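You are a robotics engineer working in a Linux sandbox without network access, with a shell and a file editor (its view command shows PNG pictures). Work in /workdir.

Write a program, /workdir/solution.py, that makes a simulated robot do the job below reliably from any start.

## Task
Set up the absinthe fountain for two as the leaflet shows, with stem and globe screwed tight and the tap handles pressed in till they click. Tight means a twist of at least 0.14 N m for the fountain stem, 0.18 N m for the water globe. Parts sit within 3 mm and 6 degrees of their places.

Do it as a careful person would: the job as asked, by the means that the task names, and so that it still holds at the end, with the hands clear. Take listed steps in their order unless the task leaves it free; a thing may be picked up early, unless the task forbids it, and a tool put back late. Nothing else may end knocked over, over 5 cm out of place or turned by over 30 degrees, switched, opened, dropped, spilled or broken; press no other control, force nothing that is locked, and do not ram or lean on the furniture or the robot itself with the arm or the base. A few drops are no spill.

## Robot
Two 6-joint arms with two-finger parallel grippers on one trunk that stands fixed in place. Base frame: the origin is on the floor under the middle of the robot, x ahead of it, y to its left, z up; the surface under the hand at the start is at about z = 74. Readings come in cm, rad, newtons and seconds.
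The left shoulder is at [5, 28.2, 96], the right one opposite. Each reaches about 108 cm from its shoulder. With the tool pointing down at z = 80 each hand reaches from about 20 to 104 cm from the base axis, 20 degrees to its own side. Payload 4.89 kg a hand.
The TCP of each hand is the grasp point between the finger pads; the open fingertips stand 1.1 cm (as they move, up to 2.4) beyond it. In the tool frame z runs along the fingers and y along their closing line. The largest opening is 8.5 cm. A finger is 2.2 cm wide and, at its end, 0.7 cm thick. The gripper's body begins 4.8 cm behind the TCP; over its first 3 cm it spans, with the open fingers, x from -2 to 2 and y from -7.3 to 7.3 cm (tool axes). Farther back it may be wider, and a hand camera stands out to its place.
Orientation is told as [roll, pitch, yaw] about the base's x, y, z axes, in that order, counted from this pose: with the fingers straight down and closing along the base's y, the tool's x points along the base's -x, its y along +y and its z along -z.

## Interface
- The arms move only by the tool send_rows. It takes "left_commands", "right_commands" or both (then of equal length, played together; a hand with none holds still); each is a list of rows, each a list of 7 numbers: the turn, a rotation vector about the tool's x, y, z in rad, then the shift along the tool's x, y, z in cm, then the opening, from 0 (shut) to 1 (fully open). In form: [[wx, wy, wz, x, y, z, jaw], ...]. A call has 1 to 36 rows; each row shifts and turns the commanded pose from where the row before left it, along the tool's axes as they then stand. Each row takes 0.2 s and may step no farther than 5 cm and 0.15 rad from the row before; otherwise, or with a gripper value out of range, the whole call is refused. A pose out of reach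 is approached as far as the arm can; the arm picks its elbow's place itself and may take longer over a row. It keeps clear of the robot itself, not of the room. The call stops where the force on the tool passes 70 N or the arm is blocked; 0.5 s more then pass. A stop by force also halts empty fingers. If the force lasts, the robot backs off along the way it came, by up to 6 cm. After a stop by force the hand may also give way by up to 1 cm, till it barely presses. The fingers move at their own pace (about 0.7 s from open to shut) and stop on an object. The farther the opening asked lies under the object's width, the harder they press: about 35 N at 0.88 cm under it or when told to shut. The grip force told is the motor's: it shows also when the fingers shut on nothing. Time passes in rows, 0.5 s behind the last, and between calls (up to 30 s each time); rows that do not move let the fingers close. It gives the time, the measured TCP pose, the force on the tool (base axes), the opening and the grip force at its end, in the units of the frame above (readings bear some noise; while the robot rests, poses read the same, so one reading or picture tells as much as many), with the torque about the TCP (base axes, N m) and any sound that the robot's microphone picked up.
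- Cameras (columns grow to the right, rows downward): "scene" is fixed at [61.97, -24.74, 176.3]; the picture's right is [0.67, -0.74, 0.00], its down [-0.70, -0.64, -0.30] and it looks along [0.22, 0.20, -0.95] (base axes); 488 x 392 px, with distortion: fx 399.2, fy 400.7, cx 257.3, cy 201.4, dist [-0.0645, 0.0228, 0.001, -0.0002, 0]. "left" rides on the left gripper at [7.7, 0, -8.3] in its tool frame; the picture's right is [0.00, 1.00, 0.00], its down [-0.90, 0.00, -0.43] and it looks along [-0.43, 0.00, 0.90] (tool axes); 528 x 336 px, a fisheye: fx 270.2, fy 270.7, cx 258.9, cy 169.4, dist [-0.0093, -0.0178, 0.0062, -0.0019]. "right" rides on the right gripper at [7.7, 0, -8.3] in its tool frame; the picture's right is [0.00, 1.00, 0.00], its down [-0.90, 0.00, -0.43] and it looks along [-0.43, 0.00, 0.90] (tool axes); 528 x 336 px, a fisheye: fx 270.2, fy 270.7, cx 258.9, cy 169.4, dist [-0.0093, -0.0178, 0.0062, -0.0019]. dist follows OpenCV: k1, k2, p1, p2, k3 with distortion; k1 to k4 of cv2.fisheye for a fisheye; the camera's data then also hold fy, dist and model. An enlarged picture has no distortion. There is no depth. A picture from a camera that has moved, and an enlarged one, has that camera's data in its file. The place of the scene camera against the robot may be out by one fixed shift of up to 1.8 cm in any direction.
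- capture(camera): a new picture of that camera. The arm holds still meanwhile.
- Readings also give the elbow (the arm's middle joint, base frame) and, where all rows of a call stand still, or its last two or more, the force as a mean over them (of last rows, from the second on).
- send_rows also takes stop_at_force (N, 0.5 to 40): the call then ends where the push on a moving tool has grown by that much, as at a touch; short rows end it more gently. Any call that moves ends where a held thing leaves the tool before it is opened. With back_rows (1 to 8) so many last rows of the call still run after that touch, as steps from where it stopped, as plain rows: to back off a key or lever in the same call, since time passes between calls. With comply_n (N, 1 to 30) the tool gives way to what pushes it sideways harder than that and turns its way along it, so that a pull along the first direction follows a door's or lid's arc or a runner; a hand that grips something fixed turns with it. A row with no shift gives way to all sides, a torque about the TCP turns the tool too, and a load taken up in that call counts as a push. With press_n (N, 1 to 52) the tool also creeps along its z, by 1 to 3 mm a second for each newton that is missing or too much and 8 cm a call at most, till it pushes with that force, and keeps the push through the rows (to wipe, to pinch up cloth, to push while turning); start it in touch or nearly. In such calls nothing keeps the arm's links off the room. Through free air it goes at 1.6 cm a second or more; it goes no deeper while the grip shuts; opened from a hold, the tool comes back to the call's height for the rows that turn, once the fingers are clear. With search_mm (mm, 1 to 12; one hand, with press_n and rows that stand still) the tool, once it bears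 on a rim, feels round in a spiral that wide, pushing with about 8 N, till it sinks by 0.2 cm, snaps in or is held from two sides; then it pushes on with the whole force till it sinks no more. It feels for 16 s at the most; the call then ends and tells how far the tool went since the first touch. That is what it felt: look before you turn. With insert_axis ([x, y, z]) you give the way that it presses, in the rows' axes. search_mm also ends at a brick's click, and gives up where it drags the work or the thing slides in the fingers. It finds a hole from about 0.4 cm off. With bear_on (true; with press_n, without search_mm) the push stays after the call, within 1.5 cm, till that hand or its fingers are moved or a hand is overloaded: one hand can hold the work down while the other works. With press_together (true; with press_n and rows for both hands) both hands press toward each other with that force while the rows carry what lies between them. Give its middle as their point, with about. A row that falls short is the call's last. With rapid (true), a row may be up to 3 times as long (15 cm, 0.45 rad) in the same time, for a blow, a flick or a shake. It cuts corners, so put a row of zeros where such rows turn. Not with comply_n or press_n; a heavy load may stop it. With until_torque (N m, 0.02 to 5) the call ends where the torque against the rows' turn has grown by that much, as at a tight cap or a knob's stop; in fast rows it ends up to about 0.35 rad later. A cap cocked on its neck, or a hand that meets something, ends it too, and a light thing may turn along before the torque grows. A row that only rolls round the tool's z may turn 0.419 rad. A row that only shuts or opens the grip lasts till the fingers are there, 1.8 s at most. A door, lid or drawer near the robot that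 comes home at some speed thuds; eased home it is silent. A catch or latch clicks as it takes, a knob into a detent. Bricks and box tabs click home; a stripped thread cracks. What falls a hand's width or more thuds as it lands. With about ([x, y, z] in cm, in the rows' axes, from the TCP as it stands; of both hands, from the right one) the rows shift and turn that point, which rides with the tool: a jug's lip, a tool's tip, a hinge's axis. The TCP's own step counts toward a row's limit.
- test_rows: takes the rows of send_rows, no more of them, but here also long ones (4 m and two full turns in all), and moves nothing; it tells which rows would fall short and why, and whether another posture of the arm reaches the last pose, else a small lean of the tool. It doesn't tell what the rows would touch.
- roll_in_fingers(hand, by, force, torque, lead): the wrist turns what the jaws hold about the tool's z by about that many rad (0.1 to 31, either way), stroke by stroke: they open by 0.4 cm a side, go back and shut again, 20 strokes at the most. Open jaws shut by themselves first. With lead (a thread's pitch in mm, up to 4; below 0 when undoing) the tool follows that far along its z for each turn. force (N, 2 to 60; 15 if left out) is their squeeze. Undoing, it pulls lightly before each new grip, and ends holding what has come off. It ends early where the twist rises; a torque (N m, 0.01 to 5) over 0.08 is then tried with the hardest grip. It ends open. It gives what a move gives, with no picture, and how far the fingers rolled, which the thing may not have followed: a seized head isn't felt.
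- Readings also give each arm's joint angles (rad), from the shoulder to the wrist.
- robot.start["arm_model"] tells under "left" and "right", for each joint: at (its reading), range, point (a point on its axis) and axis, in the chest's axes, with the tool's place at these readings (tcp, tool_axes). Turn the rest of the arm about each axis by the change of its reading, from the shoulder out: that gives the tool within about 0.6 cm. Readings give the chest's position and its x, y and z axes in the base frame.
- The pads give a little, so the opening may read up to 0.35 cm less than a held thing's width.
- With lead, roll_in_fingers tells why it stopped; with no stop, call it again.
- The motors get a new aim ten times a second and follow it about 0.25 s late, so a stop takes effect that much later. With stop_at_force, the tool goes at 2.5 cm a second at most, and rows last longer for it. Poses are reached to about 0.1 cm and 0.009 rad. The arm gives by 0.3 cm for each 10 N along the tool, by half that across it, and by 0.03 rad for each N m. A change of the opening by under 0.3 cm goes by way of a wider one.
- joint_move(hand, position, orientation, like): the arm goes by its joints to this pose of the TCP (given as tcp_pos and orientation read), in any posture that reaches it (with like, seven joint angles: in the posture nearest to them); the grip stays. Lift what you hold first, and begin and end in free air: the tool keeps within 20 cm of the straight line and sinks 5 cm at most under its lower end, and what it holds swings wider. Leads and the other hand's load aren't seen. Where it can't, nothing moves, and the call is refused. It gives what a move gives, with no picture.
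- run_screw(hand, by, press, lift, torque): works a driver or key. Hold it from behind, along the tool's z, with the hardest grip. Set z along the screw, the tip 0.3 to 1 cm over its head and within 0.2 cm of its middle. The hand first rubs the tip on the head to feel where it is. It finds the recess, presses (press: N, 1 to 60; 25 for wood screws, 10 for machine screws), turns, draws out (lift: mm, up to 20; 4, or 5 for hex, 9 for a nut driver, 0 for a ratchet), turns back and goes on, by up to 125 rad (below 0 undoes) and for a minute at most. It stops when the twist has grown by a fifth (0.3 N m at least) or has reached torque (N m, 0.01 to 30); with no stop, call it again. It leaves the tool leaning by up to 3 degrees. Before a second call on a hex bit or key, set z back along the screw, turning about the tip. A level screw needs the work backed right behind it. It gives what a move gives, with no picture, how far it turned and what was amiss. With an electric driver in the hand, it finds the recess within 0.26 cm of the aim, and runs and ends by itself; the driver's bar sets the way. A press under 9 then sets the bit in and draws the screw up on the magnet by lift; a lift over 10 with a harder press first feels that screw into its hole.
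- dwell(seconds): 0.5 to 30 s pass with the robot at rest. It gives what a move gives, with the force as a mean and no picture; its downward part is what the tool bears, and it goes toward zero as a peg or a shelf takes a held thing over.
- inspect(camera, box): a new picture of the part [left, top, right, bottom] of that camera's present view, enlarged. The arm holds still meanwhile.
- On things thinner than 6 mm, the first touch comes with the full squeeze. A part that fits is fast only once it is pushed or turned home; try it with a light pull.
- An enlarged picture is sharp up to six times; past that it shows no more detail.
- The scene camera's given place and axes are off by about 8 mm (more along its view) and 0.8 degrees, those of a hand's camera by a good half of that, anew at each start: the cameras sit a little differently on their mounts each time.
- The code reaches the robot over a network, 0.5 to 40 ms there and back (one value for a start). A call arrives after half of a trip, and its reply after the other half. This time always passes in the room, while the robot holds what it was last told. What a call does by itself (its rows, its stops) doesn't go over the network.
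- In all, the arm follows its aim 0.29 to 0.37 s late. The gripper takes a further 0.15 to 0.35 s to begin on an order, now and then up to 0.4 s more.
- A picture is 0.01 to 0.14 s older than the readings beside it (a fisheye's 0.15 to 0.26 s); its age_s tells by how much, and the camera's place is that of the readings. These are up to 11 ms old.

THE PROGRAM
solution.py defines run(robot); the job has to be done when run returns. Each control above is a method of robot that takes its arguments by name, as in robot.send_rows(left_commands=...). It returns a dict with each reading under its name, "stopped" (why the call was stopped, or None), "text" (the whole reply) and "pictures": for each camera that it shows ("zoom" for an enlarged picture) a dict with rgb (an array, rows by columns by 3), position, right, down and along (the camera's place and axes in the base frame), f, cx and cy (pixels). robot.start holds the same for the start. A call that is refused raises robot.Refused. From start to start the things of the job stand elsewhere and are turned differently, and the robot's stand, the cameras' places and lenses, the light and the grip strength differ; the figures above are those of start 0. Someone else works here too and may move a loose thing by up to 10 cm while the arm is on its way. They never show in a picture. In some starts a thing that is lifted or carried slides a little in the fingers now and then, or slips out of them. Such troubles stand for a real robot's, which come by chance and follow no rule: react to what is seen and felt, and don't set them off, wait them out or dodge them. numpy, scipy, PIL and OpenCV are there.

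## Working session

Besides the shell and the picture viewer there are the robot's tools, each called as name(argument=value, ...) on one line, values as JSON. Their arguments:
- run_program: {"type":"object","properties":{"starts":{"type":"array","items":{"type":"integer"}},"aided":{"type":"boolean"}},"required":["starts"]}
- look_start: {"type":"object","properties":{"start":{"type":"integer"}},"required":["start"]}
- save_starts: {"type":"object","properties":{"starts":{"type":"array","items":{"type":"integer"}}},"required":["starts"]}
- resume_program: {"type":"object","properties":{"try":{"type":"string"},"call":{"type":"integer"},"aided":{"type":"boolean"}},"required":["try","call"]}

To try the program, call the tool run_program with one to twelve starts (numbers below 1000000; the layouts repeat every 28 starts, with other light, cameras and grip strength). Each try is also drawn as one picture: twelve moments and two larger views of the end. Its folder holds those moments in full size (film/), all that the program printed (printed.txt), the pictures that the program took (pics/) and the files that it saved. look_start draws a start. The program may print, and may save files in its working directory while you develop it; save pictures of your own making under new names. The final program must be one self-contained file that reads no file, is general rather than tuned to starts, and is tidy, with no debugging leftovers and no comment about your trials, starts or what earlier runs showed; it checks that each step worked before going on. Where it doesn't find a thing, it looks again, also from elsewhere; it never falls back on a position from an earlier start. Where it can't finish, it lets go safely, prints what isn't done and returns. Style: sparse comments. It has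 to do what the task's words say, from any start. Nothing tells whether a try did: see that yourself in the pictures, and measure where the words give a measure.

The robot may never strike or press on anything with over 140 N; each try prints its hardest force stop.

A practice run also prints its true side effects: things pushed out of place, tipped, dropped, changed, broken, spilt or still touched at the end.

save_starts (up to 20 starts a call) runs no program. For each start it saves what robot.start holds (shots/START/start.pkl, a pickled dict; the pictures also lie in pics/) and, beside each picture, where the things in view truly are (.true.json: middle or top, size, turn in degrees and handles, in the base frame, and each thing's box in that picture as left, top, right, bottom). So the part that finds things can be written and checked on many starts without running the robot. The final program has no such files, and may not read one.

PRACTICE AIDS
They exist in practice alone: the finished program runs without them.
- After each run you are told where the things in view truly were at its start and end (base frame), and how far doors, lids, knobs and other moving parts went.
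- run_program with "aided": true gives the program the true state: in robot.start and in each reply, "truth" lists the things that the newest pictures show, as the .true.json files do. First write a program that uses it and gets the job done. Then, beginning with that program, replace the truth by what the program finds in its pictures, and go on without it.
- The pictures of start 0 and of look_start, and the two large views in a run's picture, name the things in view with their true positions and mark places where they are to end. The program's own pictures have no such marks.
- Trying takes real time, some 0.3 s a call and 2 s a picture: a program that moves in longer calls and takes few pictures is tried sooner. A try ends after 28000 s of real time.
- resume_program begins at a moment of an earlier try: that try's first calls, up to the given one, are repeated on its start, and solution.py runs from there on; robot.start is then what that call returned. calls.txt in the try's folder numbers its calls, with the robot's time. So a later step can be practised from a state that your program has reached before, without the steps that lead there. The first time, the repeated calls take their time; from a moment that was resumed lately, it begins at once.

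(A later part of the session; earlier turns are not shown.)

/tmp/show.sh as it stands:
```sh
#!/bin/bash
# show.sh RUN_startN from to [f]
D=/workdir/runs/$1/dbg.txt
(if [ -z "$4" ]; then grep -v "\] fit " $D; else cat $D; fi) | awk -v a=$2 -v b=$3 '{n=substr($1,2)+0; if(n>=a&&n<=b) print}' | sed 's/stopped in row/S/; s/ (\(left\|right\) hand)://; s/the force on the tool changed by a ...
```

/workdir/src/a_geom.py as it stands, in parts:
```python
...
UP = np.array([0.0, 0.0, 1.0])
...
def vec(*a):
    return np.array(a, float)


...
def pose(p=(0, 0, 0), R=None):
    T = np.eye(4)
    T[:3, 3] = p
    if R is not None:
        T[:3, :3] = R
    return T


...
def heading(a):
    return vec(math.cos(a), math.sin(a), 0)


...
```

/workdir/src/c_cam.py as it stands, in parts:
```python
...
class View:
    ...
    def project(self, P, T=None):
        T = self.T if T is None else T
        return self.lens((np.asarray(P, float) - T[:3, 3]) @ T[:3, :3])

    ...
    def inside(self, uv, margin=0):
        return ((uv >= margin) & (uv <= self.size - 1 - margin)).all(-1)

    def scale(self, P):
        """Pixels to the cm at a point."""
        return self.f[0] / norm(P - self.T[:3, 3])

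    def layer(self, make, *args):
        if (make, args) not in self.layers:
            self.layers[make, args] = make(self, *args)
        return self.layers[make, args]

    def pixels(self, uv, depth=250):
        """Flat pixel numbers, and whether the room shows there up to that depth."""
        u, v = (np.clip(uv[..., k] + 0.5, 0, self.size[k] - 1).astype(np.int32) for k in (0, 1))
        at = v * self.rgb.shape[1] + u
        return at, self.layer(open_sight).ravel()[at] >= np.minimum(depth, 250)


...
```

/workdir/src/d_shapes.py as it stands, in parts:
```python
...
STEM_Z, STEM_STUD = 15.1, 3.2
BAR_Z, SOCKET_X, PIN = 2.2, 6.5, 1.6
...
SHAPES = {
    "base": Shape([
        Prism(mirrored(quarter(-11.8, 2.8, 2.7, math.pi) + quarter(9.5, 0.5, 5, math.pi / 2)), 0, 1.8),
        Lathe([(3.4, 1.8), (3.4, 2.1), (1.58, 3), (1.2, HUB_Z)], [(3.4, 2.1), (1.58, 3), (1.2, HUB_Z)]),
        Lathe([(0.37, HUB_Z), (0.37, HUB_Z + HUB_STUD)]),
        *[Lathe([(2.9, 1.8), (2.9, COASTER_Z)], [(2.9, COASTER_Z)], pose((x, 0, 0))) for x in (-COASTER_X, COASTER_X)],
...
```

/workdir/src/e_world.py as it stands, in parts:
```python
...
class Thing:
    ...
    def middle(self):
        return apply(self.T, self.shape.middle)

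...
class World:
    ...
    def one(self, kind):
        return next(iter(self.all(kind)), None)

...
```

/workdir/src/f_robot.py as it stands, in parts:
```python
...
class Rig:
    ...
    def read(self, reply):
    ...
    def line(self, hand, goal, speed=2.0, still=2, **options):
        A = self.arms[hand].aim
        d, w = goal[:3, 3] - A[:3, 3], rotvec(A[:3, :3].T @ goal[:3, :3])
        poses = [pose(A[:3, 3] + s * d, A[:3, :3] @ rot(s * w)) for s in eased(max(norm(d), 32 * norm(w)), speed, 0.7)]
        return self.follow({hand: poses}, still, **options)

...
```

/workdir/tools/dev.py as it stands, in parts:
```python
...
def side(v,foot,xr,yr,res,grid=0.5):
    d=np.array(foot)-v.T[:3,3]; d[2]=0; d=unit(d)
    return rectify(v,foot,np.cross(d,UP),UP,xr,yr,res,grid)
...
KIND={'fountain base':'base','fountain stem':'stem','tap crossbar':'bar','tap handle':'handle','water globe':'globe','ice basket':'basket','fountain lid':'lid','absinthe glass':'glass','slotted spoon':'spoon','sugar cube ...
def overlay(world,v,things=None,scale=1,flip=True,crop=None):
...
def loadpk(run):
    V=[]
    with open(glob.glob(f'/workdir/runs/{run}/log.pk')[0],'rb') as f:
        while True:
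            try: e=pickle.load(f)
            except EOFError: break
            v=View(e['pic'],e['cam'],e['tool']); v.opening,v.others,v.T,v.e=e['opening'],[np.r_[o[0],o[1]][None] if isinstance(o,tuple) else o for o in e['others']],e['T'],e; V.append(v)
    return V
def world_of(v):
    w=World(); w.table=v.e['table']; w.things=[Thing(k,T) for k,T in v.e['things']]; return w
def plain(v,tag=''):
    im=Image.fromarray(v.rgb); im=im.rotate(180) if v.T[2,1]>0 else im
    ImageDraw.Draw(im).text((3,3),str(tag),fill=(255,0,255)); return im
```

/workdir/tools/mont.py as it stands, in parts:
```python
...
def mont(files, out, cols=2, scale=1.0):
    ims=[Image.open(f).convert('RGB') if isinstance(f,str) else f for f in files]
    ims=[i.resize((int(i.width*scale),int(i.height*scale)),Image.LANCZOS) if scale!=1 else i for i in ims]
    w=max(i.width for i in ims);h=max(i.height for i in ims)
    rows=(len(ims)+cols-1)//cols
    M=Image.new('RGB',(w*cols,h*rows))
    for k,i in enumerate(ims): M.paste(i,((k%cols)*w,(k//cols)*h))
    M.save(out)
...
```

```bash
cd /workdir; for s in 0 4 6 10 11 17; do echo == $s; grep -A400 "PLAN handle.*True" runs/012_start$s/dbg.txt | awk '/PLAN/{on=/True/&&/handle/; if(on)print; k=0} on&&/measure_load/{k=1} on&&k==1&&/fit handle/{print;k=2} on&&/fit bar/&&k==2{print;k=0} on&&/< bed/{print} on&&/heard/{print "SNAP",$1}' | sed 's/, / /g' | cut -c1-130; done
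```

```text
== 0
[172 434s] PLAN handle right pitch 22  hold 0 arc 0 True at [74.6 5.7 75.9] wall 969 cpu 98
[183 461s] fit handle [44 45] share 0.39 moved [0.02 -0.0 0.06] 0.6deg err [0.08 0.03 0.03] yaw -1 tilt 0.7/0
[183 461s] fit bar [44 45] share 0.63 moved [0.08 0.17 -0.07] 0.1deg err [0.07 0.1 0.03] yaw 1 tilt 0.1/0
[190 469s] fit handle [46 47] share 0.41 moved [-0.0 -0.01 -0.01] 1.5deg err [0.07 0.03 0.01] yaw -1 tilt 1.7/1
[190 469s] fit bar [46 47] share 0.63 moved [-0.01 0.01 -0.01] 0.1deg err [0.05 0.12 0.03] yaw 1 tilt 0.1/0
[192 477s] < bed -0.189
SNAP [193
[317 706s] PLAN handle left pitch 22  hold 0 arc 0 True at [68.6 36.4 75.9] wall 1330 cpu 107
[327 732s] fit handle [61 62] share 0.48 moved [-0.03 -0.03 0.1] 1.1deg err [-0.04 -0.08 0.07] yaw -1 tilt 1.0/1
[327 732s] fit bar [61 62] share 0.63 moved [-0.02 -0.05 0.01] 1.1deg err [-0.06 -0.12 0.04] yaw 0 tilt 0.1/0
[330 735s] fit handle [63 64] share 0.44 moved [-0.06 0.0 0.01] 0.6deg err [-0.13 -0.05 0.11] yaw -1 tilt 0.9/0
[330 735s] fit bar [63 64] share 0.62 moved [0.02 -0.0 -0.01] 0.1deg err [-0.04 -0.13 0.03] yaw 0 tilt 0.2/0
SNAP [332
[332 743s] < bed 0.045
== 4
[207 516s] PLAN handle left pitch 38  hold 0 arc 0 True at [86.7 14.3 75.9] wall 1086 cpu 99
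[217 539s] fit handle [54 55] share 0.50 moved [0.08 -0.02 0.04] 1.4deg err [0.04 -0.08 -0.04] yaw 1 tilt 1.1/0
[217 539s] fit bar [54 55] share 0.58 moved [-0.09 -0.02 -0.01] 0.2deg err [-0.06 -0.09 0.04] yaw -0 tilt 0.2/0
[220 541s] fit handle [56 57] share 0.52 moved [0.01 -0.0 -0.02] 0.9deg err [0.06 0.03 -0.02] yaw 1 tilt 0.8/1
[220 541s] fit bar [56 57] share 0.61 moved [0.02 0.04 0.0] 0.0deg err [-0.04 -0.05 0.04] yaw -0 tilt 0.2/0
[222 548s] < bed -0.143
SNAP [240
[348 790s] PLAN handle left pitch 22  hold 0 arc 0 True at [96.5 14.6 75.9] wall 1437 cpu 106
[359 815s] fit handle [71 72] share 0.52 moved [0.13 0.01 -0.01] 0.7deg err [0.09 0.0 -0.06] yaw -0 tilt 0.4/1
[359 815s] fit bar [71 72] share 0.58 moved [0.15 0.01 -0.03] 0.5deg err [0.14 -0.0 0.02] yaw 0 tilt 0.2/0
[362 816s] fit handle [73 74] share 0.54 moved [-0.01 -0.02 -0.01] 1.9deg err [0.13 -0.05 0.01] yaw -1 tilt 1.7/1
[362 816s] fit bar [73 74] share 0.60 moved [0.03 0.01 -0.03] 0.0deg err [0.17 0.01 -0.01] yaw 0 tilt 0.2/0
SNAP [366
[366 827s] < bed -0.211
== 6
[179 468s] PLAN handle left pitch 38  hold 1 arc 0 True at [63.8 17.4 75.9] wall 1024 cpu 91
[189 491s] fit handle [47 48] share 0.53 moved [-0.08 -0.04 0.07] 1.4deg err [-0.05 -0.0 0.09] yaw -1 tilt 1.9/1
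[189 491s] fit bar [47 48] share 0.56 moved [-0.03 -0.16 0.05] 0.2deg err [-0.06 -0.13 0.09] yaw 0 tilt 0.2/0
[196 498s] fit handle [49 50] share 0.49 moved [0.02 0.0 0.0] 0.8deg err [-0.07 -0.07 0.07] yaw -1 tilt 1.1/1
[196 498s] fit bar [49 50] share 0.53 moved [-0.01 -0.02 -0.03] 0.1deg err [-0.07 -0.16 0.07] yaw 0 tilt 0.2/0
[198 506s] < bed -0.056
SNAP [201
[286 678s] PLAN handle left pitch 38  hold 1 arc 0 True at [65.5 43.7 75.9] wall 1293 cpu 97
[296 703s] fit handle [63 64] share 0.52 moved [-0.04 -0.04 -0.12] 1.8deg err [-0.03 -0.07 0.05] yaw -0 tilt 2.0/0
[296 703s] fit bar [63 64] share 0.54 moved [0.03 0.12 -0.07] 0.2deg err [-0.06 0.06 0.07] yaw 0 tilt 0.3/0
[299 705s] fit handle [65 66] share 0.51 moved [-0.04 0.01 0.02] 0.7deg err [-0.09 -0.06 0.05] yaw -1 tilt 1.1/1
[299 705s] fit bar [65 66] share 0.54 moved [0.03 -0.02 -0.03] 0.1deg err [-0.03 0.04 0.04] yaw 0 tilt 0.3/0
SNAP [303
[303 716s] < bed -0.046
== 10
[184 446s] PLAN handle left pitch 22  hold 0 arc 0 True at [72.2 -5.0 75.9] wall 1009 cpu 96
== 11
[143 383s] PLAN handle left pitch 22  hold 0 arc 0 True at [82.9 30.4 75.9] wall 908 cpu 97
[153 407s] fit handle [42 43] share 0.46 moved [0.09 0.04 -0.01] 1.2deg err [0.06 0.02 -0.06] yaw 1 tilt 0.9/0
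[153 407s] fit bar [42 43] share 0.69 moved [0.05 -0.05 -0.04] 0.1deg err [-0.04 -0.14 0.0] yaw 0 tilt 0.1/0
[160 414s] fit handle [44 45] share 0.46 moved [0.01 0.02 -0.01] 0.8deg err [0.09 0.11 -0.01] yaw 1 tilt 0.7/1
[160 414s] fit bar [44 45] share 0.70 moved [-0.0 0.02 0.01] 0.0deg err [-0.04 -0.12 0.02] yaw 0 tilt 0.0/0
[163 422s] < bed 0.023
SNAP [190
[287 650s] PLAN handle left pitch 22  hold 0 arc 135 True at [83.3 36.0 75.9] wall 1261 cpu 104
[298 681s] fit handle [59 60] share 0.48 moved [-0.09 -0.02 0.04] 0.9deg err [-0.08 -0.05 0.0] yaw -1 tilt 1.4/1
[298 681s] fit bar [59 60] share 0.63 moved [0.02 0.18 -0.01] 0.7deg err [-0.04 0.07 0.04] yaw 0 tilt 0.0/0
[303 686s] fit handle [61 62] share 0.46 moved [-0.02 -0.02 0.0] 1.6deg err [-0.04 0.01 0.03] yaw -0 tilt 1.3/1
[303 686s] fit bar [61 62] share 0.62 moved [0.0 0.01 0.01] 0.0deg err [-0.04 0.08 0.05] yaw 0 tilt 0.0/0
[307 697s] < bed -0.029
SNAP [327
== 17
[179 471s] PLAN handle left pitch 22  hold 0 arc 0 True at [74.2 40.8 75.9] wall 1027 cpu 96
[189 493s] fit handle [47 48] share 0.45 moved [-0.04 0.0 0.08] 1.3deg err [-0.02 -0.06 0.14] yaw 0 tilt 1.0/0
[189 493s] fit bar [47 48] share 0.65 moved [-0.01 0.01 0.04] 0.2deg err [-0.05 -0.04 0.06] yaw -0 tilt 0.1/0
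[196 500s] fit handle [49 50] share 0.41 moved [-0.07 0.04 0.05] 0.8deg err [-0.07 -0.01 0.17] yaw 1 tilt 0.7/1
[196 500s] fit bar [49 50] share 0.60 moved [0.02 0.0 -0.0] 0.1deg err [-0.03 -0.04 0.06] yaw -0 tilt 0.2/0
[198 509s] < bed -0.197
SNAP [200
[323 738s] PLAN handle left pitch 30  hold 0 arc 0 True at [66.8 47.4 75.9] wall 1375 cpu 104
[334 764s] fit handle [64 65] share 0.46 moved [-0.02 0.09 0.13] 0.4deg err [-0.07 0.05 0.15] yaw 0 tilt 0.3/0
[334 764s] fit bar [64 65] share 0.64 moved [0.03 0.14 -0.03] 0.3deg err [0.02 0.06 0.07] yaw 0 tilt 0.1/0
[341 772s] fit handle [66 67] share 0.44 moved [-0.01 -0.02 -0.02] 1.2deg err [-0.05 -0.01 0.08] yaw -1 tilt 0.8/0
[341 772s] fit bar [66 67] share 0.61 moved [0.0 -0.01 -0.0] 0.1deg err [0.02 0.06 0.07] yaw 0 tilt 0.1/0
SNAP [347
[347 785s] < bed 0.092
```

```bash
cd /workdir; grep -h "CHECK\|TROUBLE\|PLAN\|DROP" runs/012_start11/dbg.txt | sed 's/, / /g' | cut -c1-110 | grep -v handle; n=$(grep "PLAN globe" runs/012_start11/dbg.txt | head -1 | sed 's/\[\([0-9]*\) .*/\1/'); /tmp/show.sh 012_start11 $n $((n+42)) f
```

```text
[35 56s] PLAN stem left pitch 38  hold 0 arc 135 True at [98.1 34.6 84.4] wall 373 cpu 91
[111 317s] < CHECK stem seen True done True miss [0.0 0.0 0.0] [0.0 0.0 -0.0]
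[115 325s] PLAN bar left pitch 38  hold 0 arc 0 True at [82.7 -2.7 75.1] wall 817 cpu 95
[139 375s] < CHECK bar seen True done True miss [0.0 -0.0 0.0] [-0.0 -0.0 0.7]
[430 914s] PLAN globe left pitch 46  hold 0 arc 135 True at [106.6 19.9 82.0] wall 1625 cpu 113
[552 1200s] < CHECK bar seen True done True miss [0.0 0.0 0.0] [0.0 0.0 -0.3]
[561 1216s] < CHECK globe seen True done False miss [-0.14 0.16 0.24] [-1.4 0.4 -0.0]
[563 1225s] PLAN globe left pitch 38  hold 0 arc 135 False at [78.7 11.1 102.2] wall 2095 cpu 120
[589 1273s] < CHECK bar seen True done True miss [0.0 0.0 0.0] [0.0 0.0 -0.6]
[598 1291s] < CHECK globe seen True done False miss [0.1 -0.3 0.26] [-1.3 0.0 -0.0]
[600 1299s] PLAN globe left pitch 38  hold 0 arc 135 False at [79.0 10.6 102.2] wall 2184 cpu 124
[626 1347s] < CHECK bar seen True done True miss [0.0 0.0 0.0] [-0.0 0.0 -0.5]
[635 1364s] < CHECK globe seen True done True miss [0.0 0.0 0.0] [0.0 -0.0 -0.0]
[640 1374s] PLAN basket left pitch 22  hold 0 arc 15 True at [46.4 -11.3 76.0] wall 2277 cpu 129
[660 1419s] < CHECK basket seen True done True miss [0.0 0.0 0.0] [0.0 -0.0 -0.0]
[664 1427s] PLAN lid left pitch 22  hold 0 arc 15 True at [55.9 -5.0 76.0] wall 2362 cpu 134
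[687 1470s] < CHECK lid seen True done True miss [0.0 0.0 0.0] [0.0 -0.0 -0.0]
[691 1477s] PLAN glass left pitch 46  hold 0 arc 0 True at [57.7 15.0 79.3] wall 2423 cpu 137
[710 1517s] < CHECK glass seen True done True miss [0.01 -0.07 -0.05] [0.3 -0.3 -0.0]
[714 1529s] PLAN glass left pitch 46  hold 0 arc 30 True at [60.4 -14.5 79.3] wall 2490 cpu 142
[734 1567s] < CHECK glass seen True done True miss [0.09 -0.02 -0.19] [0.5 0.4 -0.0]
[738 1576s] PLAN spoon left pitch 38  hold 0 arc 135 True at [51.3 2.4 75.2] wall 2557 cpu 148
[763 1623s] < CHECK spoon seen True done True miss [-0.05 0.01 -0.0] [-0.2 0.8 0.3]
[767 1632s] PLAN spoon left pitch 38  hold 0 arc 135 True at [46.8 7.5 75.2] wall 2630 cpu 151
[790 1673s] < CHECK spoon seen True done True miss [-0.1 0.0 0.04] [0.4 0.2 -0.0]
[794 1682s] PLAN sugar left pitch 54 flip hold 0 arc 0 True at [65.9 -1.9 74.8] wall 2696 cpu 156
[815 1729s] < CHECK sugar seen True done False miss [0.06 -0.22 -0.06] [-1.1 -0.5 -1.4]
[430 914s] fit base [73 74] share 0.67 moved [-0.03 0.09 -0.0] 0.0deg err [0.14 0.09 -0.13] yaw -0 tilt 0.1/0
[430 914s] PLAN globe left pitch 46 hold 0 arc 135 True at [106.6 19.9 82.0] wall 1625 cpu 113
[431 920s] . l 22 [101.38 22.03 93.67] F [0.1 -0.2 -0.0] T [0.0 0.02 0.04] w 8.47 0.1 
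[432 920s] fit globe [75] share 0.45 moved [-0.04 -0.22 -0.0] 2.5deg err [0.26 -0.08 0.07] yaw 0 tilt 0.0/0
[432 920s] fit globe [75] share 0.41 moved [-0.57 -0.21 0.0] 4.4deg err [0.33 -0.06 0.07] yaw 0 tilt 0.1/0
[432 920s] fit globe [75] share 0.43 moved [0.16 -0.12 0.01] 2.3deg err [-0.13 0.02 0.08] yaw 0 tilt 0.1/0
[432 920s] fit globe [75] share 0.34 moved [0.06 -0.66 -0.0] 1.3deg err [0.36 0.08 0.07] yaw 0 tilt 0.0/0
[432 920s] fit globe [75] share 0.46 moved [-0.08 0.23 -0.0] 1.1deg err [0.23 -0.22 0.07] yaw 0 tilt 0.1/0
[432 920s] fit globe [75] share 0.33 moved [-0.43 -0.72 0.0] 2.6deg err [0.47 0.02 0.07] yaw 0 tilt 0.0/0
[432 920s] fit globe [75] share 0.43 moved [0.48 0.24 -0.0] 1.6deg err [0.19 -0.21 0.07] yaw 0 tilt 0.0/0
[432 920s] fit globe [75] share 0.32 moved [-0.49 0.14 -0.01] 3.3deg err [0.42 -0.32 0.07] yaw 0 tilt 0.0/0
[432 920s] fit globe [75] share 0.28 moved [0.22 -0.53 -0.0] 1.3deg err [-0.08 0.22 0.07] yaw 0 tilt 0.0/0
[433 924s] . l 16 f4 [105.77 19.92 88.98] F [0.2 0.3 -0.1] T [0.0 -0.01 0.01] w 8.47 0.0 
[434 926s] . l 3 [105.93 19.99 88.99] F [0.2 -0.2 -0.1] T [-0.02 0.02 0.0] w 8.47 0.0 
[435 927s] . l 3 [105.98 19.89 88.91] F [-0.3 0.3 -0.1] T [-0.02 -0.02 0.03] w 8.47 0.0 
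[436 928s] . l 1 [105.98 19.9 88.93] F [0.2 0.0 0.2] T [-0.03 -0.02 0.0] w 5.78 36.7 
[437 931s] . l 9 f12 [106.02 19.93 91.46] F [0.0 -0.2 -3.3] T [0.0 0.02 0.02] w 5.78 36.3 
[437 931s] > put
[438 936s] . l 21 [78.44 10.31 111.46] F [-0.0 0.0 -3.4] T [-0.02 0.0 0.0] w 5.78 36.2 
[438 936s] > watch
[439 940s] . r 19 [83.89 -7.4 105.64] F [0.2 0.1 -0.0] T [0.03 0.0 -0.04] w 2.38 0.1 
[439 940s] < watch True
[439 940s] > measure_load
[441 940s] fit globe [76 77] share 0.45 moved [-0.04 -0.03 -0.06] 1.6deg err [0.24 0.14 -0.04] yaw 0 tilt 1.7/1
[441 940s] fit globe [76 77] share 0.38 moved [0.09 0.05 0.29] 1.3deg err [0.0 0.01 -0.12] yaw 0 tilt 1.4/1
[441 940s] fit globe [76 77] share 0.33 moved [-0.17 -0.21 -0.23] 2.2deg err [0.46 0.16 0.22] yaw 0 tilt 1.8/1
[441 940s] fit globe [76 77] share 0.44 moved [-0.36 -0.19 0.24] 1.9deg err [0.29 0.19 -0.16] yaw 0 tilt 1.9/1
[441 940s] fit globe [76 77] share 0.40 moved [0.19 -0.0 -0.19] 2.2deg err [0.09 -0.05 0.24] yaw 0 tilt 1.9/1
[441 940s] fit globe [76 77] share 0.25 moved [0.48 0.35 -0.03] 4.5deg err [-0.46 -0.16 0.0] yaw 0 tilt 7.2/1
[441 940s] fit globe [76 77] share 0.14 moved [-0.07 0.01 -0.03] 3.6deg err [1.4 0.85 0.25] yaw 0 tilt 8.0/1
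[441 940s] fit globe [76 77] share 0.28 moved [-0.11 -0.01 0.49] 0.5deg err [0.17 0.16 -0.34] yaw 0 tilt 0.8/1
[441 940s] fit globe [76 77] share 0.21 moved [-0.09 -0.16 -0.23] 1.4deg err [0.18 0.01 0.64] yaw 0 tilt 1.1/1
[441 940s] fit globe [76 77] share 0.41 moved [0.41 0.23 -0.04] 0.5deg err [-0.06 -0.02 -0.03] yaw 0 tilt 0.9/1
[441 940s] fit globe [76 77] share 0.36 moved [-0.34 -0.25 -0.07] 1.1deg err [0.67 0.33 -0.04] yaw 0 tilt 0.9/1
[441 940s] fit stem [76 77] share 0.55 moved [-0.2 -0.08 -0.01] 0.1deg err [0.02 -0.1 -0.12] yaw 0 tilt 0.1/0
[442 943s] . l 4 f5 [78.1 10.37 110.56] F [-0.0 0.1 -3.3] T [-0.02 0.01 0.02] w 5.78 36.4 
[443 944s] . l 3 [78.07 10.24 110.58] F [-0.4 0.3 -3.2] T [-0.01 0.03 0.01] w 5.78 36.8 
[444 945s] . l 3 [78.19 10.3 110.59] F [0.3 0.0 -3.2] T [0.01 -0.03 0.03] w 5.78 36.1 
[444 945s] > measure_load
[446 945s] fit globe [78 79] share 0.47 moved [-0.01 -0.04 -0.06] 1.7deg err [0.21 0.06 -0.07] yaw 0 tilt 2.1/1
[446 945s] fit globe [78 79] share 0.38 moved [0.13 0.06 0.35] 0.3deg err [-0.01 -0.05 -0.11] yaw 0 tilt 0.3/1
[446 945s] fit globe [78 79] share 0.33 moved [-0.2 -0.23 -0.15] 1.8deg err [0.37 0.07 0.27] yaw 0 tilt 2.0/1
[446 945s] fit globe [78 79] share 0.44 moved [-0.33 -0.18 0.28] 0.9deg err [0.27 0.12 -0.14] yaw 0 tilt 1.2/1
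[446 945s] fit globe [78 79] share 0.41 moved [0.23 0.01 -0.14] 1.6deg err [0.06 -0.11 0.25] yaw 0 tilt 1.4/1
[446 945s] fit globe [78 79] share 0.26 moved [0.63 0.33 -0.13] 4.5deg err [-0.37 -0.27 -0.15] yaw 0 tilt 7.4/1
[446 945s] fit globe [78 79] share 0.17 moved [-0.3 -0.17 -0.02] 4.4deg err [1.11 0.61 0.24] yaw 0 tilt 6.7/1
[446 945s] fit globe [78 79] share 0.29 moved [-0.09 -0.03 0.5] 0.7deg err [0.16 0.06 -0.37] yaw 0 tilt 0.4/1
[446 945s] fit globe [78 79] share 0.24 moved [0.01 -0.0 -0.33] 0.6deg err [0.2 0.09 0.5] yaw 0 tilt 0.1/1
[446 945s] fit globe [78 79] share 0.35 moved [0.37 0.18 -0.03] 1.7deg err [-0.15 -0.14 -0.07] yaw 0 tilt 2.1/1
[446 945s] fit globe [78 79] share 0.37 moved [-0.36 -0.3 -0.01] 0.6deg err [0.59 0.22 -0.0] yaw 0 tilt 0.1/1
[446 945s] fit stem [78 79] share 0.57 moved [-0.05 0.18 -0.01] 0.0deg err [-0.03 0.07 -0.13] yaw 0 tilt 0.1/0
[447 948s] . l 4 f5 [77.85 10.5 110.37] F [0.1 0.1 -3.2] T [-0.01 0.0 0.03] w 5.78 35.9 
[448 949s] . l 3 [77.85 10.5 110.37] F [0.1 0.1 -3.4] T [-0.02 0.02 0.0] w 5.78 36.5 
[449 951s] . l 3 [77.86 10.38 110.31] F [0.3 0.1 -3.2] T [0.0 0.02 0.01] w 5.78 36.6 
[450 952s] . l 3 [77.89 10.39 110.32] F [-0.2 -0.2 -3.2] T [-0.01 0.02 0.03] w 5.78 35.9 
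[450 952s] > bed
[451 955s] . l 20 f3 [77.86 10.35 109.58] F [0.1 -0.7 -1.9] T [-0.11 0.05 0.01] w 5.78 36.7 S 12 
[452 956s] . l 3 [77.87 10.36 109.59] F [-0.2 -0.6 -3.4] T [-0.07 0.07 -0.02] w 5.78 36.2 
[453 958s] . l 12 f3 [77.88 10.35 109.57] F [0.1 -0.3 -1.9] T [-0.1 0.04 -0.02] w 5.78 36.7 S 4 
[453 958s] < bed 0.555
[454 962s] . r 19 [41.16 -23.4 123.02] F [-0.4 -0.3 -0.1] T [0.0 0.0 0.01] w 2.38 0.1 
[454 962s] > screw
[455 970s] . l 28 t0.11 [78.98 11.62 109.57] F [-0.2 -1.5 -0.1] T [-0.13 -0.1 0.01] w 5.77 35.9 
[456 971s] . l 1 [78.98 11.61 109.57] F [-0.0 -0.4 0.1] T [-0.05 0.05 -0.02] w 8.48 0.2 
[457 976s] . l 21 [77.94 10.41 109.59] F [-0.2 -0.3 0.2] T [0.0 0.0 0.0] w 8.48 0.1 
[458 978s] . l 1 [77.94 10.32 109.62] F [0.8 -1.6 0.3] T [0.0 0.04 -0.01] w 5.66 32.1 
[459 984s] . l 28 t0.11 [79.04 11.59 109.58] F [-5.8 -0.6 -0.1] T [0.06 0.04 -0.02] w 5.66 32.0 
[460 986s] . l 1 [79.02 11.6 109.58] F [-0.6 -0.2 -0.2] T [-0.01 0.01 0.0] w 8.51 0.0 
[461 991s] . l 21 [78.14 10.42 109.55] F [0.0 -0.1 0.2] T [-0.03 -0.01 0.01] w 8.51 0.1 
[462 992s] . l 1 [78.1 10.46 109.57] F [-0.4 0.4 0.2] T [-0.06 -0.11 0.02] w 5.7 33.0 
[463 998s] . l 28 t0.11 [79.1 11.55 109.55] F [-6.5 -1.4 -0.3] T [0.09 0.24 -0.04] w 5.7 32.0 
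[464 1000s] . l 1 [79.07 11.55 109.54] F [-0.0 -0.1 -0.1] T [0.04 -0.02 -0.01] w 8.52 0.2 
[465 1005s] . l 21 [78.22 10.42 109.65] F [0.2 0.1 0.0] T [0.01 -0.02 0.01] w 8.52 0.0 
[466 1007s] . l 1 [78.18 10.46 109.65] F [-1.1 1.1 0.3] T [-0.05 -0.05 0.03] w 5.79 36.2 
[467 1013s] . l 28 t0.11 [79.25 11.58 109.63] F [-7.1 -0.9 1.0] T [-0.07 0.2 -0.04] w 5.79 35.4 
[468 1015s] . l 1 [79.2 11.59 109.63] F [-0.4 -0.2 -0.2] T [0.0 -0.05 -0.01] w 8.52 0.1 
[469 1020s] . l 21 [78.36 10.53 109.62] F [0.0 0.2 0.0] T [0.01 0.04 -0.02] w 8.52 0.0 
[470 1022s] . l 1 [78.33 10.57 109.64] F [-0.0 0.5 0.2] T [-0.01 -0.05 0.04] w 5.8 34.5 
[471 1028s] . l 28 t0.11 [79.41 11.62 109.61] F [-5.8 -3.7 0.2] T [0.0 0.29 -0.02] w 5.8 35.4 
[472 1030s] . l 1 [79.39 11.6 109.61] F [-0.2 -0.4 0.2] T [0.02 0.0 -0.01] w 8.55 0.1 
```

```bash
cd /workdir; export OMP_NUM_THREADS=1; pkill -f tools/fake.py; cat tools/mont.py; cat > /tmp/g1.py <<'EOF'
exec(open('/workdir/tools/dev.py').read())
V=loadpk('012_start11')
ims=[]
for i in (75,76,77,78,79):
    v=V[i]; print(i,v.e['tag'],v.camera,v.size,[ (u['centre'],u['tilt'],u['size']) for u in v.e['truth'] if u['name']=='water globe'])
    ims.append(plain(v,i))
print(V[76].e['truth'][0])
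W=sum(im.width for im in ims[:3]); out=Image.new('RGB',(W,max(im.height for im in ims))); x=0
for im in ims[:3]: out.paste(im,(x,0)); x+=im.width
out.save('/workdir/view/g1.png'); print(out.size)
EOF
timeout 100 python3 /tmp/g1.py
```

```text
import sys
from PIL import Image
def mont(files, out, cols=2, scale=1.0):
    ims=[Image.open(f).convert('RGB') if isinstance(f,str) else f for f in files]
    ims=[i.resize((int(i.width*scale),int(i.height*scale)),Image.LANCZOS) if scale!=1 else i for i in ims]
    w=max(i.width for i in ims);h=max(i.height for i in ims)
    rows=(len(ims)+cols-1)//cols
    M=Image.new('RGB',(w*cols,h*rows))
    for k,i in enumerate(ims): M.paste(i,((k%cols)*w,(k//cols)*h))
    M.save(out)
if __name__=='__main__':
    mont(sys.argv[4:],sys.argv[1],int(sys.argv[2]),float(sys.argv[3]))
75 take left [528. 528.] [([106.3, 19.8, 81.9], 0, [10.2, 10.0, 13.5])]
76 measure_load left [528. 528.] [([78.7, 10.5, 104.5], 1, [10.2, 10.0, 13.5])]
77 measure_load right [528. 528.] [([78.7, 10.5, 104.5], 1, [10.2, 10.0, 13.5])]
78 measure_load left [528. 528.] [([78.6, 10.5, 103.6], 1, [10.2, 10.0, 13.5])]
79 measure_load right [528. 528.] [([78.6, 10.5, 103.6], 1, [10.2, 10.0, 13.5])]
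{'name': 'fountain base', 'centre': [78.7, 10.7, 76.6], 'size': [29.0, 11.0, 5.2], 'yaw': -135.0, 'tilt': 0, 'foot_top_z': [74.0, 79.2]}
(1584, 528)
```

View /workdir/view/g1.png

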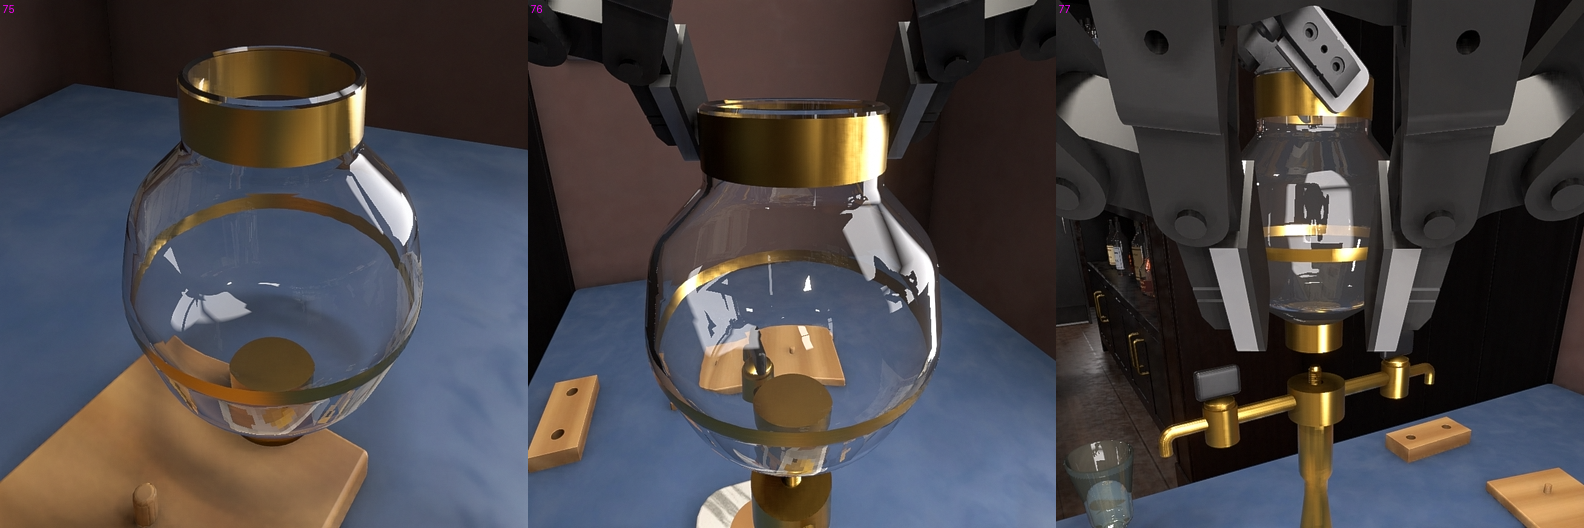

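```bash
cd /workdir; export OMP_NUM_THREADS=1; cat > /tmp/g2.py <<'EOF'
exec(open('/workdir/tools/dev.py').read())
V=loadpk('012_start11')
for i,v in enumerate(V):
    g=[u for u in v.e['truth'] if u['name']=='water globe']
    if i>=79 and g and i<112: print(i,v.e['tag'],v.camera,g[0]['centre'],g[0]['tilt'],(v.T[:3,3]-g[0]['centre']).round(1),round(v.scale(vec(*g[0]['centre'])),1))
ims=[]
for i in (75,88):
    v=V[i]; w=world_of(v); t=w.one('globe'); g=[u for u in v.e['truth'] if u['name']=='water globe'][0]
    t.T=pose(vec(*g['centre'])-6.75*UP); ims.append(overlay(w,v,[t],1.7))
mont(ims,'/workdir/view/g1.png',2)
EOF
timeout 100 python3 /tmp/g2.py
```

```text
79 measure_load right [78.6, 10.5, 103.6] 1 [  8.3 -28.8   3.6] 17.5
80 check_base left [78.9, 10.9, 102.0] 0 [-47.8  16.7  26.8] 17.2
81 check_base right [78.9, 10.9, 102.0] 0 [-47.3 -38.6  25.3] 21.4
82 check left [78.9, 10.9, 102.0] 0 [-25.1  14.5  10.8] 22.3
83 check right [78.9, 10.9, 102.0] 0 [ -5.8 -21.6  -0.8] 26.8
84 check_base left [78.9, 10.9, 102.0] 0 [-47.8  16.8  26.8] 17.2
85 check_base right [78.9, 10.9, 102.0] 0 [-47.4 -38.8  25.3] 21.4
86 check left [78.9, 10.9, 102.0] 0 [-19.3  11.2  14.8] 23.1
87 check right [78.9, 10.9, 102.0] 0 [ -5.7 -21.5   7.5] 20.7
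88 take left [78.9, 10.9, 102.0] 0 [-14.4  -7.7  15.3] 28.3
89 check_base left [78.9, 10.9, 102.0] 0 [-48.   16.5  26.8] 17.2
90 check_base right [78.9, 10.9, 102.0] 0 [-47.2 -38.7  25.2] 21.5
91 check left [78.9, 10.9, 102.0] 0 [-6.1 21.4  6.6] 24.5
92 check right [78.9, 10.9, 102.0] 0 [-19.3 -11.2  -0.6] 26.7
93 check_base left [78.9, 10.9, 102.0] 0 [-47.9  16.5  26.9] 17.3
94 check_base right [78.9, 10.9, 102.0] 0 [-47.1 -38.7  25.2] 21.5
95 check left [78.9, 10.9, 102.0] 0 [-19.6  10.7  14.7] 23.2
96 check right [78.9, 10.9, 102.0] 0 [ -5.8 -21.9   7.4] 20.8
97 take left [78.9, 10.9, 102.0] 0 [-14.2  -8.5  15.3] 28.4
98 check_base left [78.9, 10.9, 102.0] 0 [-48.1  16.3  26.8] 17.2
99 check_base right [78.9, 10.9, 102.0] 0 [-47.1 -38.6  25.3] 21.5
100 check left [78.9, 10.9, 102.0] 0 [-25.4  14.2  10.8] 22.8
101 check right [78.9, 10.9, 102.0] 0 [ -5.6 -21.3  -0.7] 26.7
102 check_base left [78.9, 10.9, 102.0] 0 [-48.   16.4  26.8] 17.2
103 check_base right [78.9, 10.9, 102.0] 0 [-47.2 -38.6  25.2] 21.5
104 check left [78.9, 10.9, 102.0] 0 [-19.4  10.9  14.6] 23.2
105 check right [78.9, 10.9, 102.0] 0 [ -5.6 -21.5   7.4] 20.9
106 check_base left [78.9, 10.9, 102.0] 0 [-48.1  16.4  26.7] 17.3
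107 check_base right [78.9, 10.9, 102.0] 0 [-47.2 -38.7  25.2] 21.5
108 take left [78.9, 10.9, 102.0] 0 [-45.9 -22.7 -11.1] 22.7
109 measure_load left [78.9, 10.9, 102.0] 0 [-0.1 11.1 18.8] 20.5
110 measure_load right [78.9, 10.9, 102.0] 0 [-25.8 -14.8  17.7] 27.3
111 measure_load left [78.9, 10.9, 102.0] 0 [-0.3 11.  17.9] 21.4
```

View /workdir/view/g1.png

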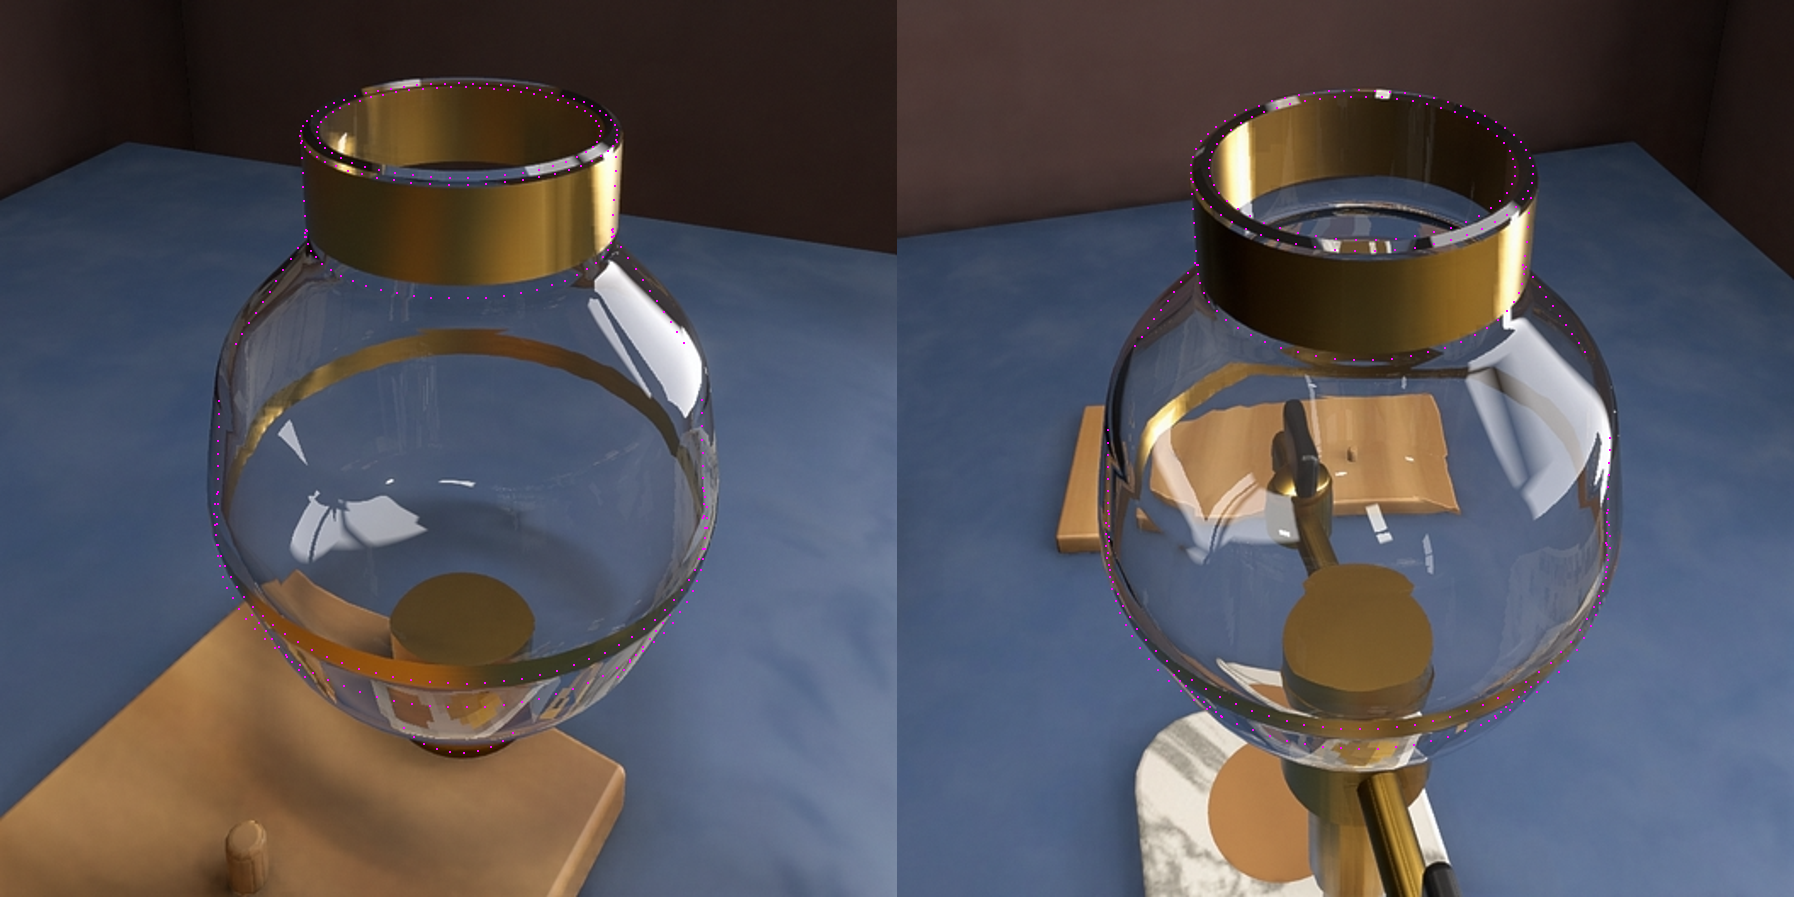

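```bash
cd /workdir; export OMP_NUM_THREADS=1; cat > /tmp/g2.py <<'EOF'
exec(open('/workdir/tools/dev.py').read())
V=loadpk('012_start11')
ims=[]
for i in (92,101):
    v=V[i]; w=world_of(v); s=w.one('stem'); foot=s.T[:3,3]+(STEM_Z+BAR_Z)*UP; print(foot, v.T[:3,3]-foot)
    ims.append(side(v,foot,(-6,6),(-3,15),0.018,1))
mont(ims,'/workdir/view/g1.png',2)
EOF
timeout 100 python3 /tmp/g2.py
```

```text
[78.887 10.939 95.213] [-19.33  -11.234   6.211]
[78.895 10.913 95.16 ] [ -5.643 -21.345   6.181]
```

View /workdir/view/g1.png

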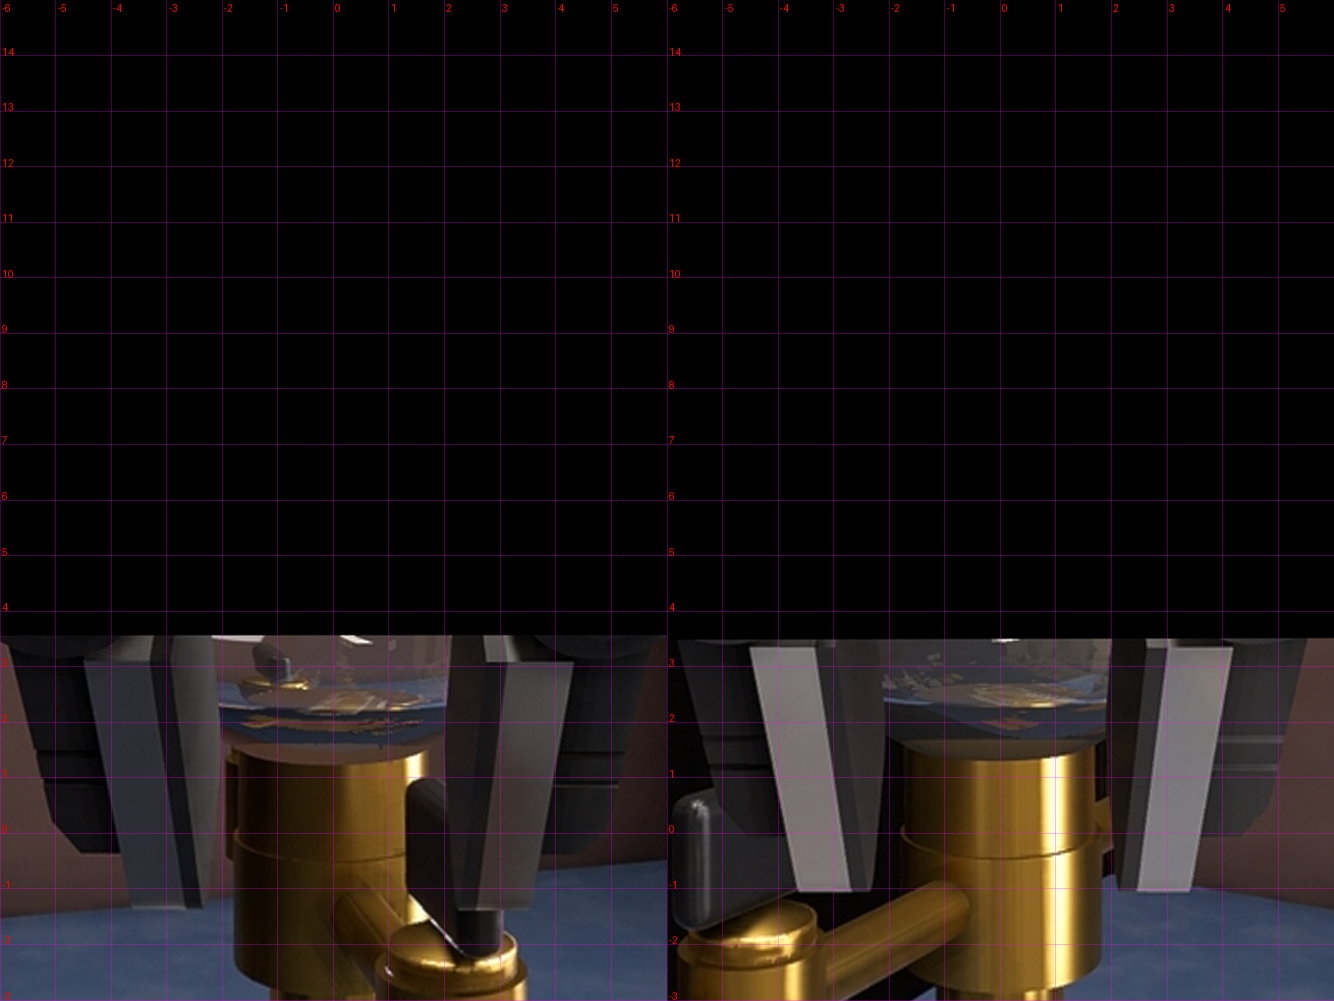

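```bash
cd /workdir; export OMP_NUM_THREADS=1; cat > /tmp/g3.py <<'EOF'
exec(open('/workdir/tools/dev.py').read())
# Hough map of circles (r,z) for upright things at their true places
kind=sys.argv[1]; NAME={v:k for k,v in KIND.items()}[kind]; sh=SHAPES[kind]
rs=np.arange(0.3,sh.box[1,0]+0.6,0.03); zs=np.arange(-0.5,sh.box[1,2]+0.5,0.03); acc=np.zeros((2,len(zs),len(rs))); cnt=np.zeros_like(acc); n=0
for run in sys.argv[2:]:
    for v in loadpk(run):
        if v.e['tag'] not in('take','check','measure_load') or v.model=='fisheye': continue
        for u in v.e['truth']:
            if u['name']!=NAME or u['tilt']: continue
            c=vec(*u['centre']); foot=c-sh.middle[2]*UP
            if not v.inside(v.project(c),100) or v.scale(c)<15: continue
            n+=1; st,an=v.layer(slopes).astype(np.float32); a0=math.atan2(*(v.T[:3,3]-c)[1::-1])
            for k,a in enumerate(np.arange(48)*math.pi/24):
                P=foot+rs[None,:,None]*heading(a0+a)+zs[:,None,None]*UP; uv=v.project(P); t=v.project(P+0.05*heading(a0+a+math.pi/2))-uv
                at,ok=v.pixels(uv); e=np.minimum(st.ravel()[at],0.08)*np.sin(an.ravel()[at]-np.arctan2(t[...,1],t[...,0]))**8
                side_=int(math.cos(a)<0); acc[side_]+=e*ok; cnt[side_]+=ok
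print(n,'views'); ims=[]
for M in acc/np.maximum(cnt,1):
    im=Image.fromarray((255*M/M.max())[::-1].astype(np.uint8)).convert('RGB').resize((2*len(rs),2*len(zs)),Image.BICUBIC); d=ImageDraw.Draw(im,'RGBA')
    for r in range(1,7): x=(r-0.3)/0.015+1; d.line([x,0,x,im.height],fill=(255,0,0,60)); d.text((x,0),str(r),fill=(255,255,0))
    for z in range(0,20): y=im.height-(z+0.5)/0.015-1; d.line([0,y,im.width,y],fill=(255,0,0,60)); d.text((0,y),str(z),fill=(255,255,0))
    ims.append(im); pk=(M==ndimage.maximum_filter(M,7))&(M>0.5*M.max())
    print([(round(rs[j],2),round(zs[i],2),round(M[i,j]/M.max(),2)) for i,j in zip(*np.nonzero(pk))])
mont(ims,'/workdir/view/g1.png',2)
EOF
timeout 500 python3 /tmp/g3.py globe 012_start11 012_start6 012_start10 2>&1 | sed 's/np.float64//g'
```

```text
29 views
[((1.71), (0.01), (0.59)), ((1.62), (1.72), (0.61)), ((3.57), (2.68), (0.66)), ((3.84), (2.98), (0.69)), ((4.05), (3.19), (0.75)), ((5.07), (5.62), (0.97)), ((4.86), (5.92), (0.78)), ((5.16), (6.19), (0.94)), ((5.13), (6.67), (0.51)), ((5.1), (6.85), (0.52)), ((2.94), (11.71), (1.0)), ((2.61), (13.36), (0.75)), ((2.88), (13.45), (0.97)), ((2.7), (13.6), (0.76))]
[((1.59), (1.84), (1.0)), ((4.68), (5.74), (0.88)), ((4.08), (6.16), (0.54)), ((4.68), (6.37), (0.88)), ((2.52), (13.63), (0.66)), ((2.67), (13.66), (0.69))]
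```

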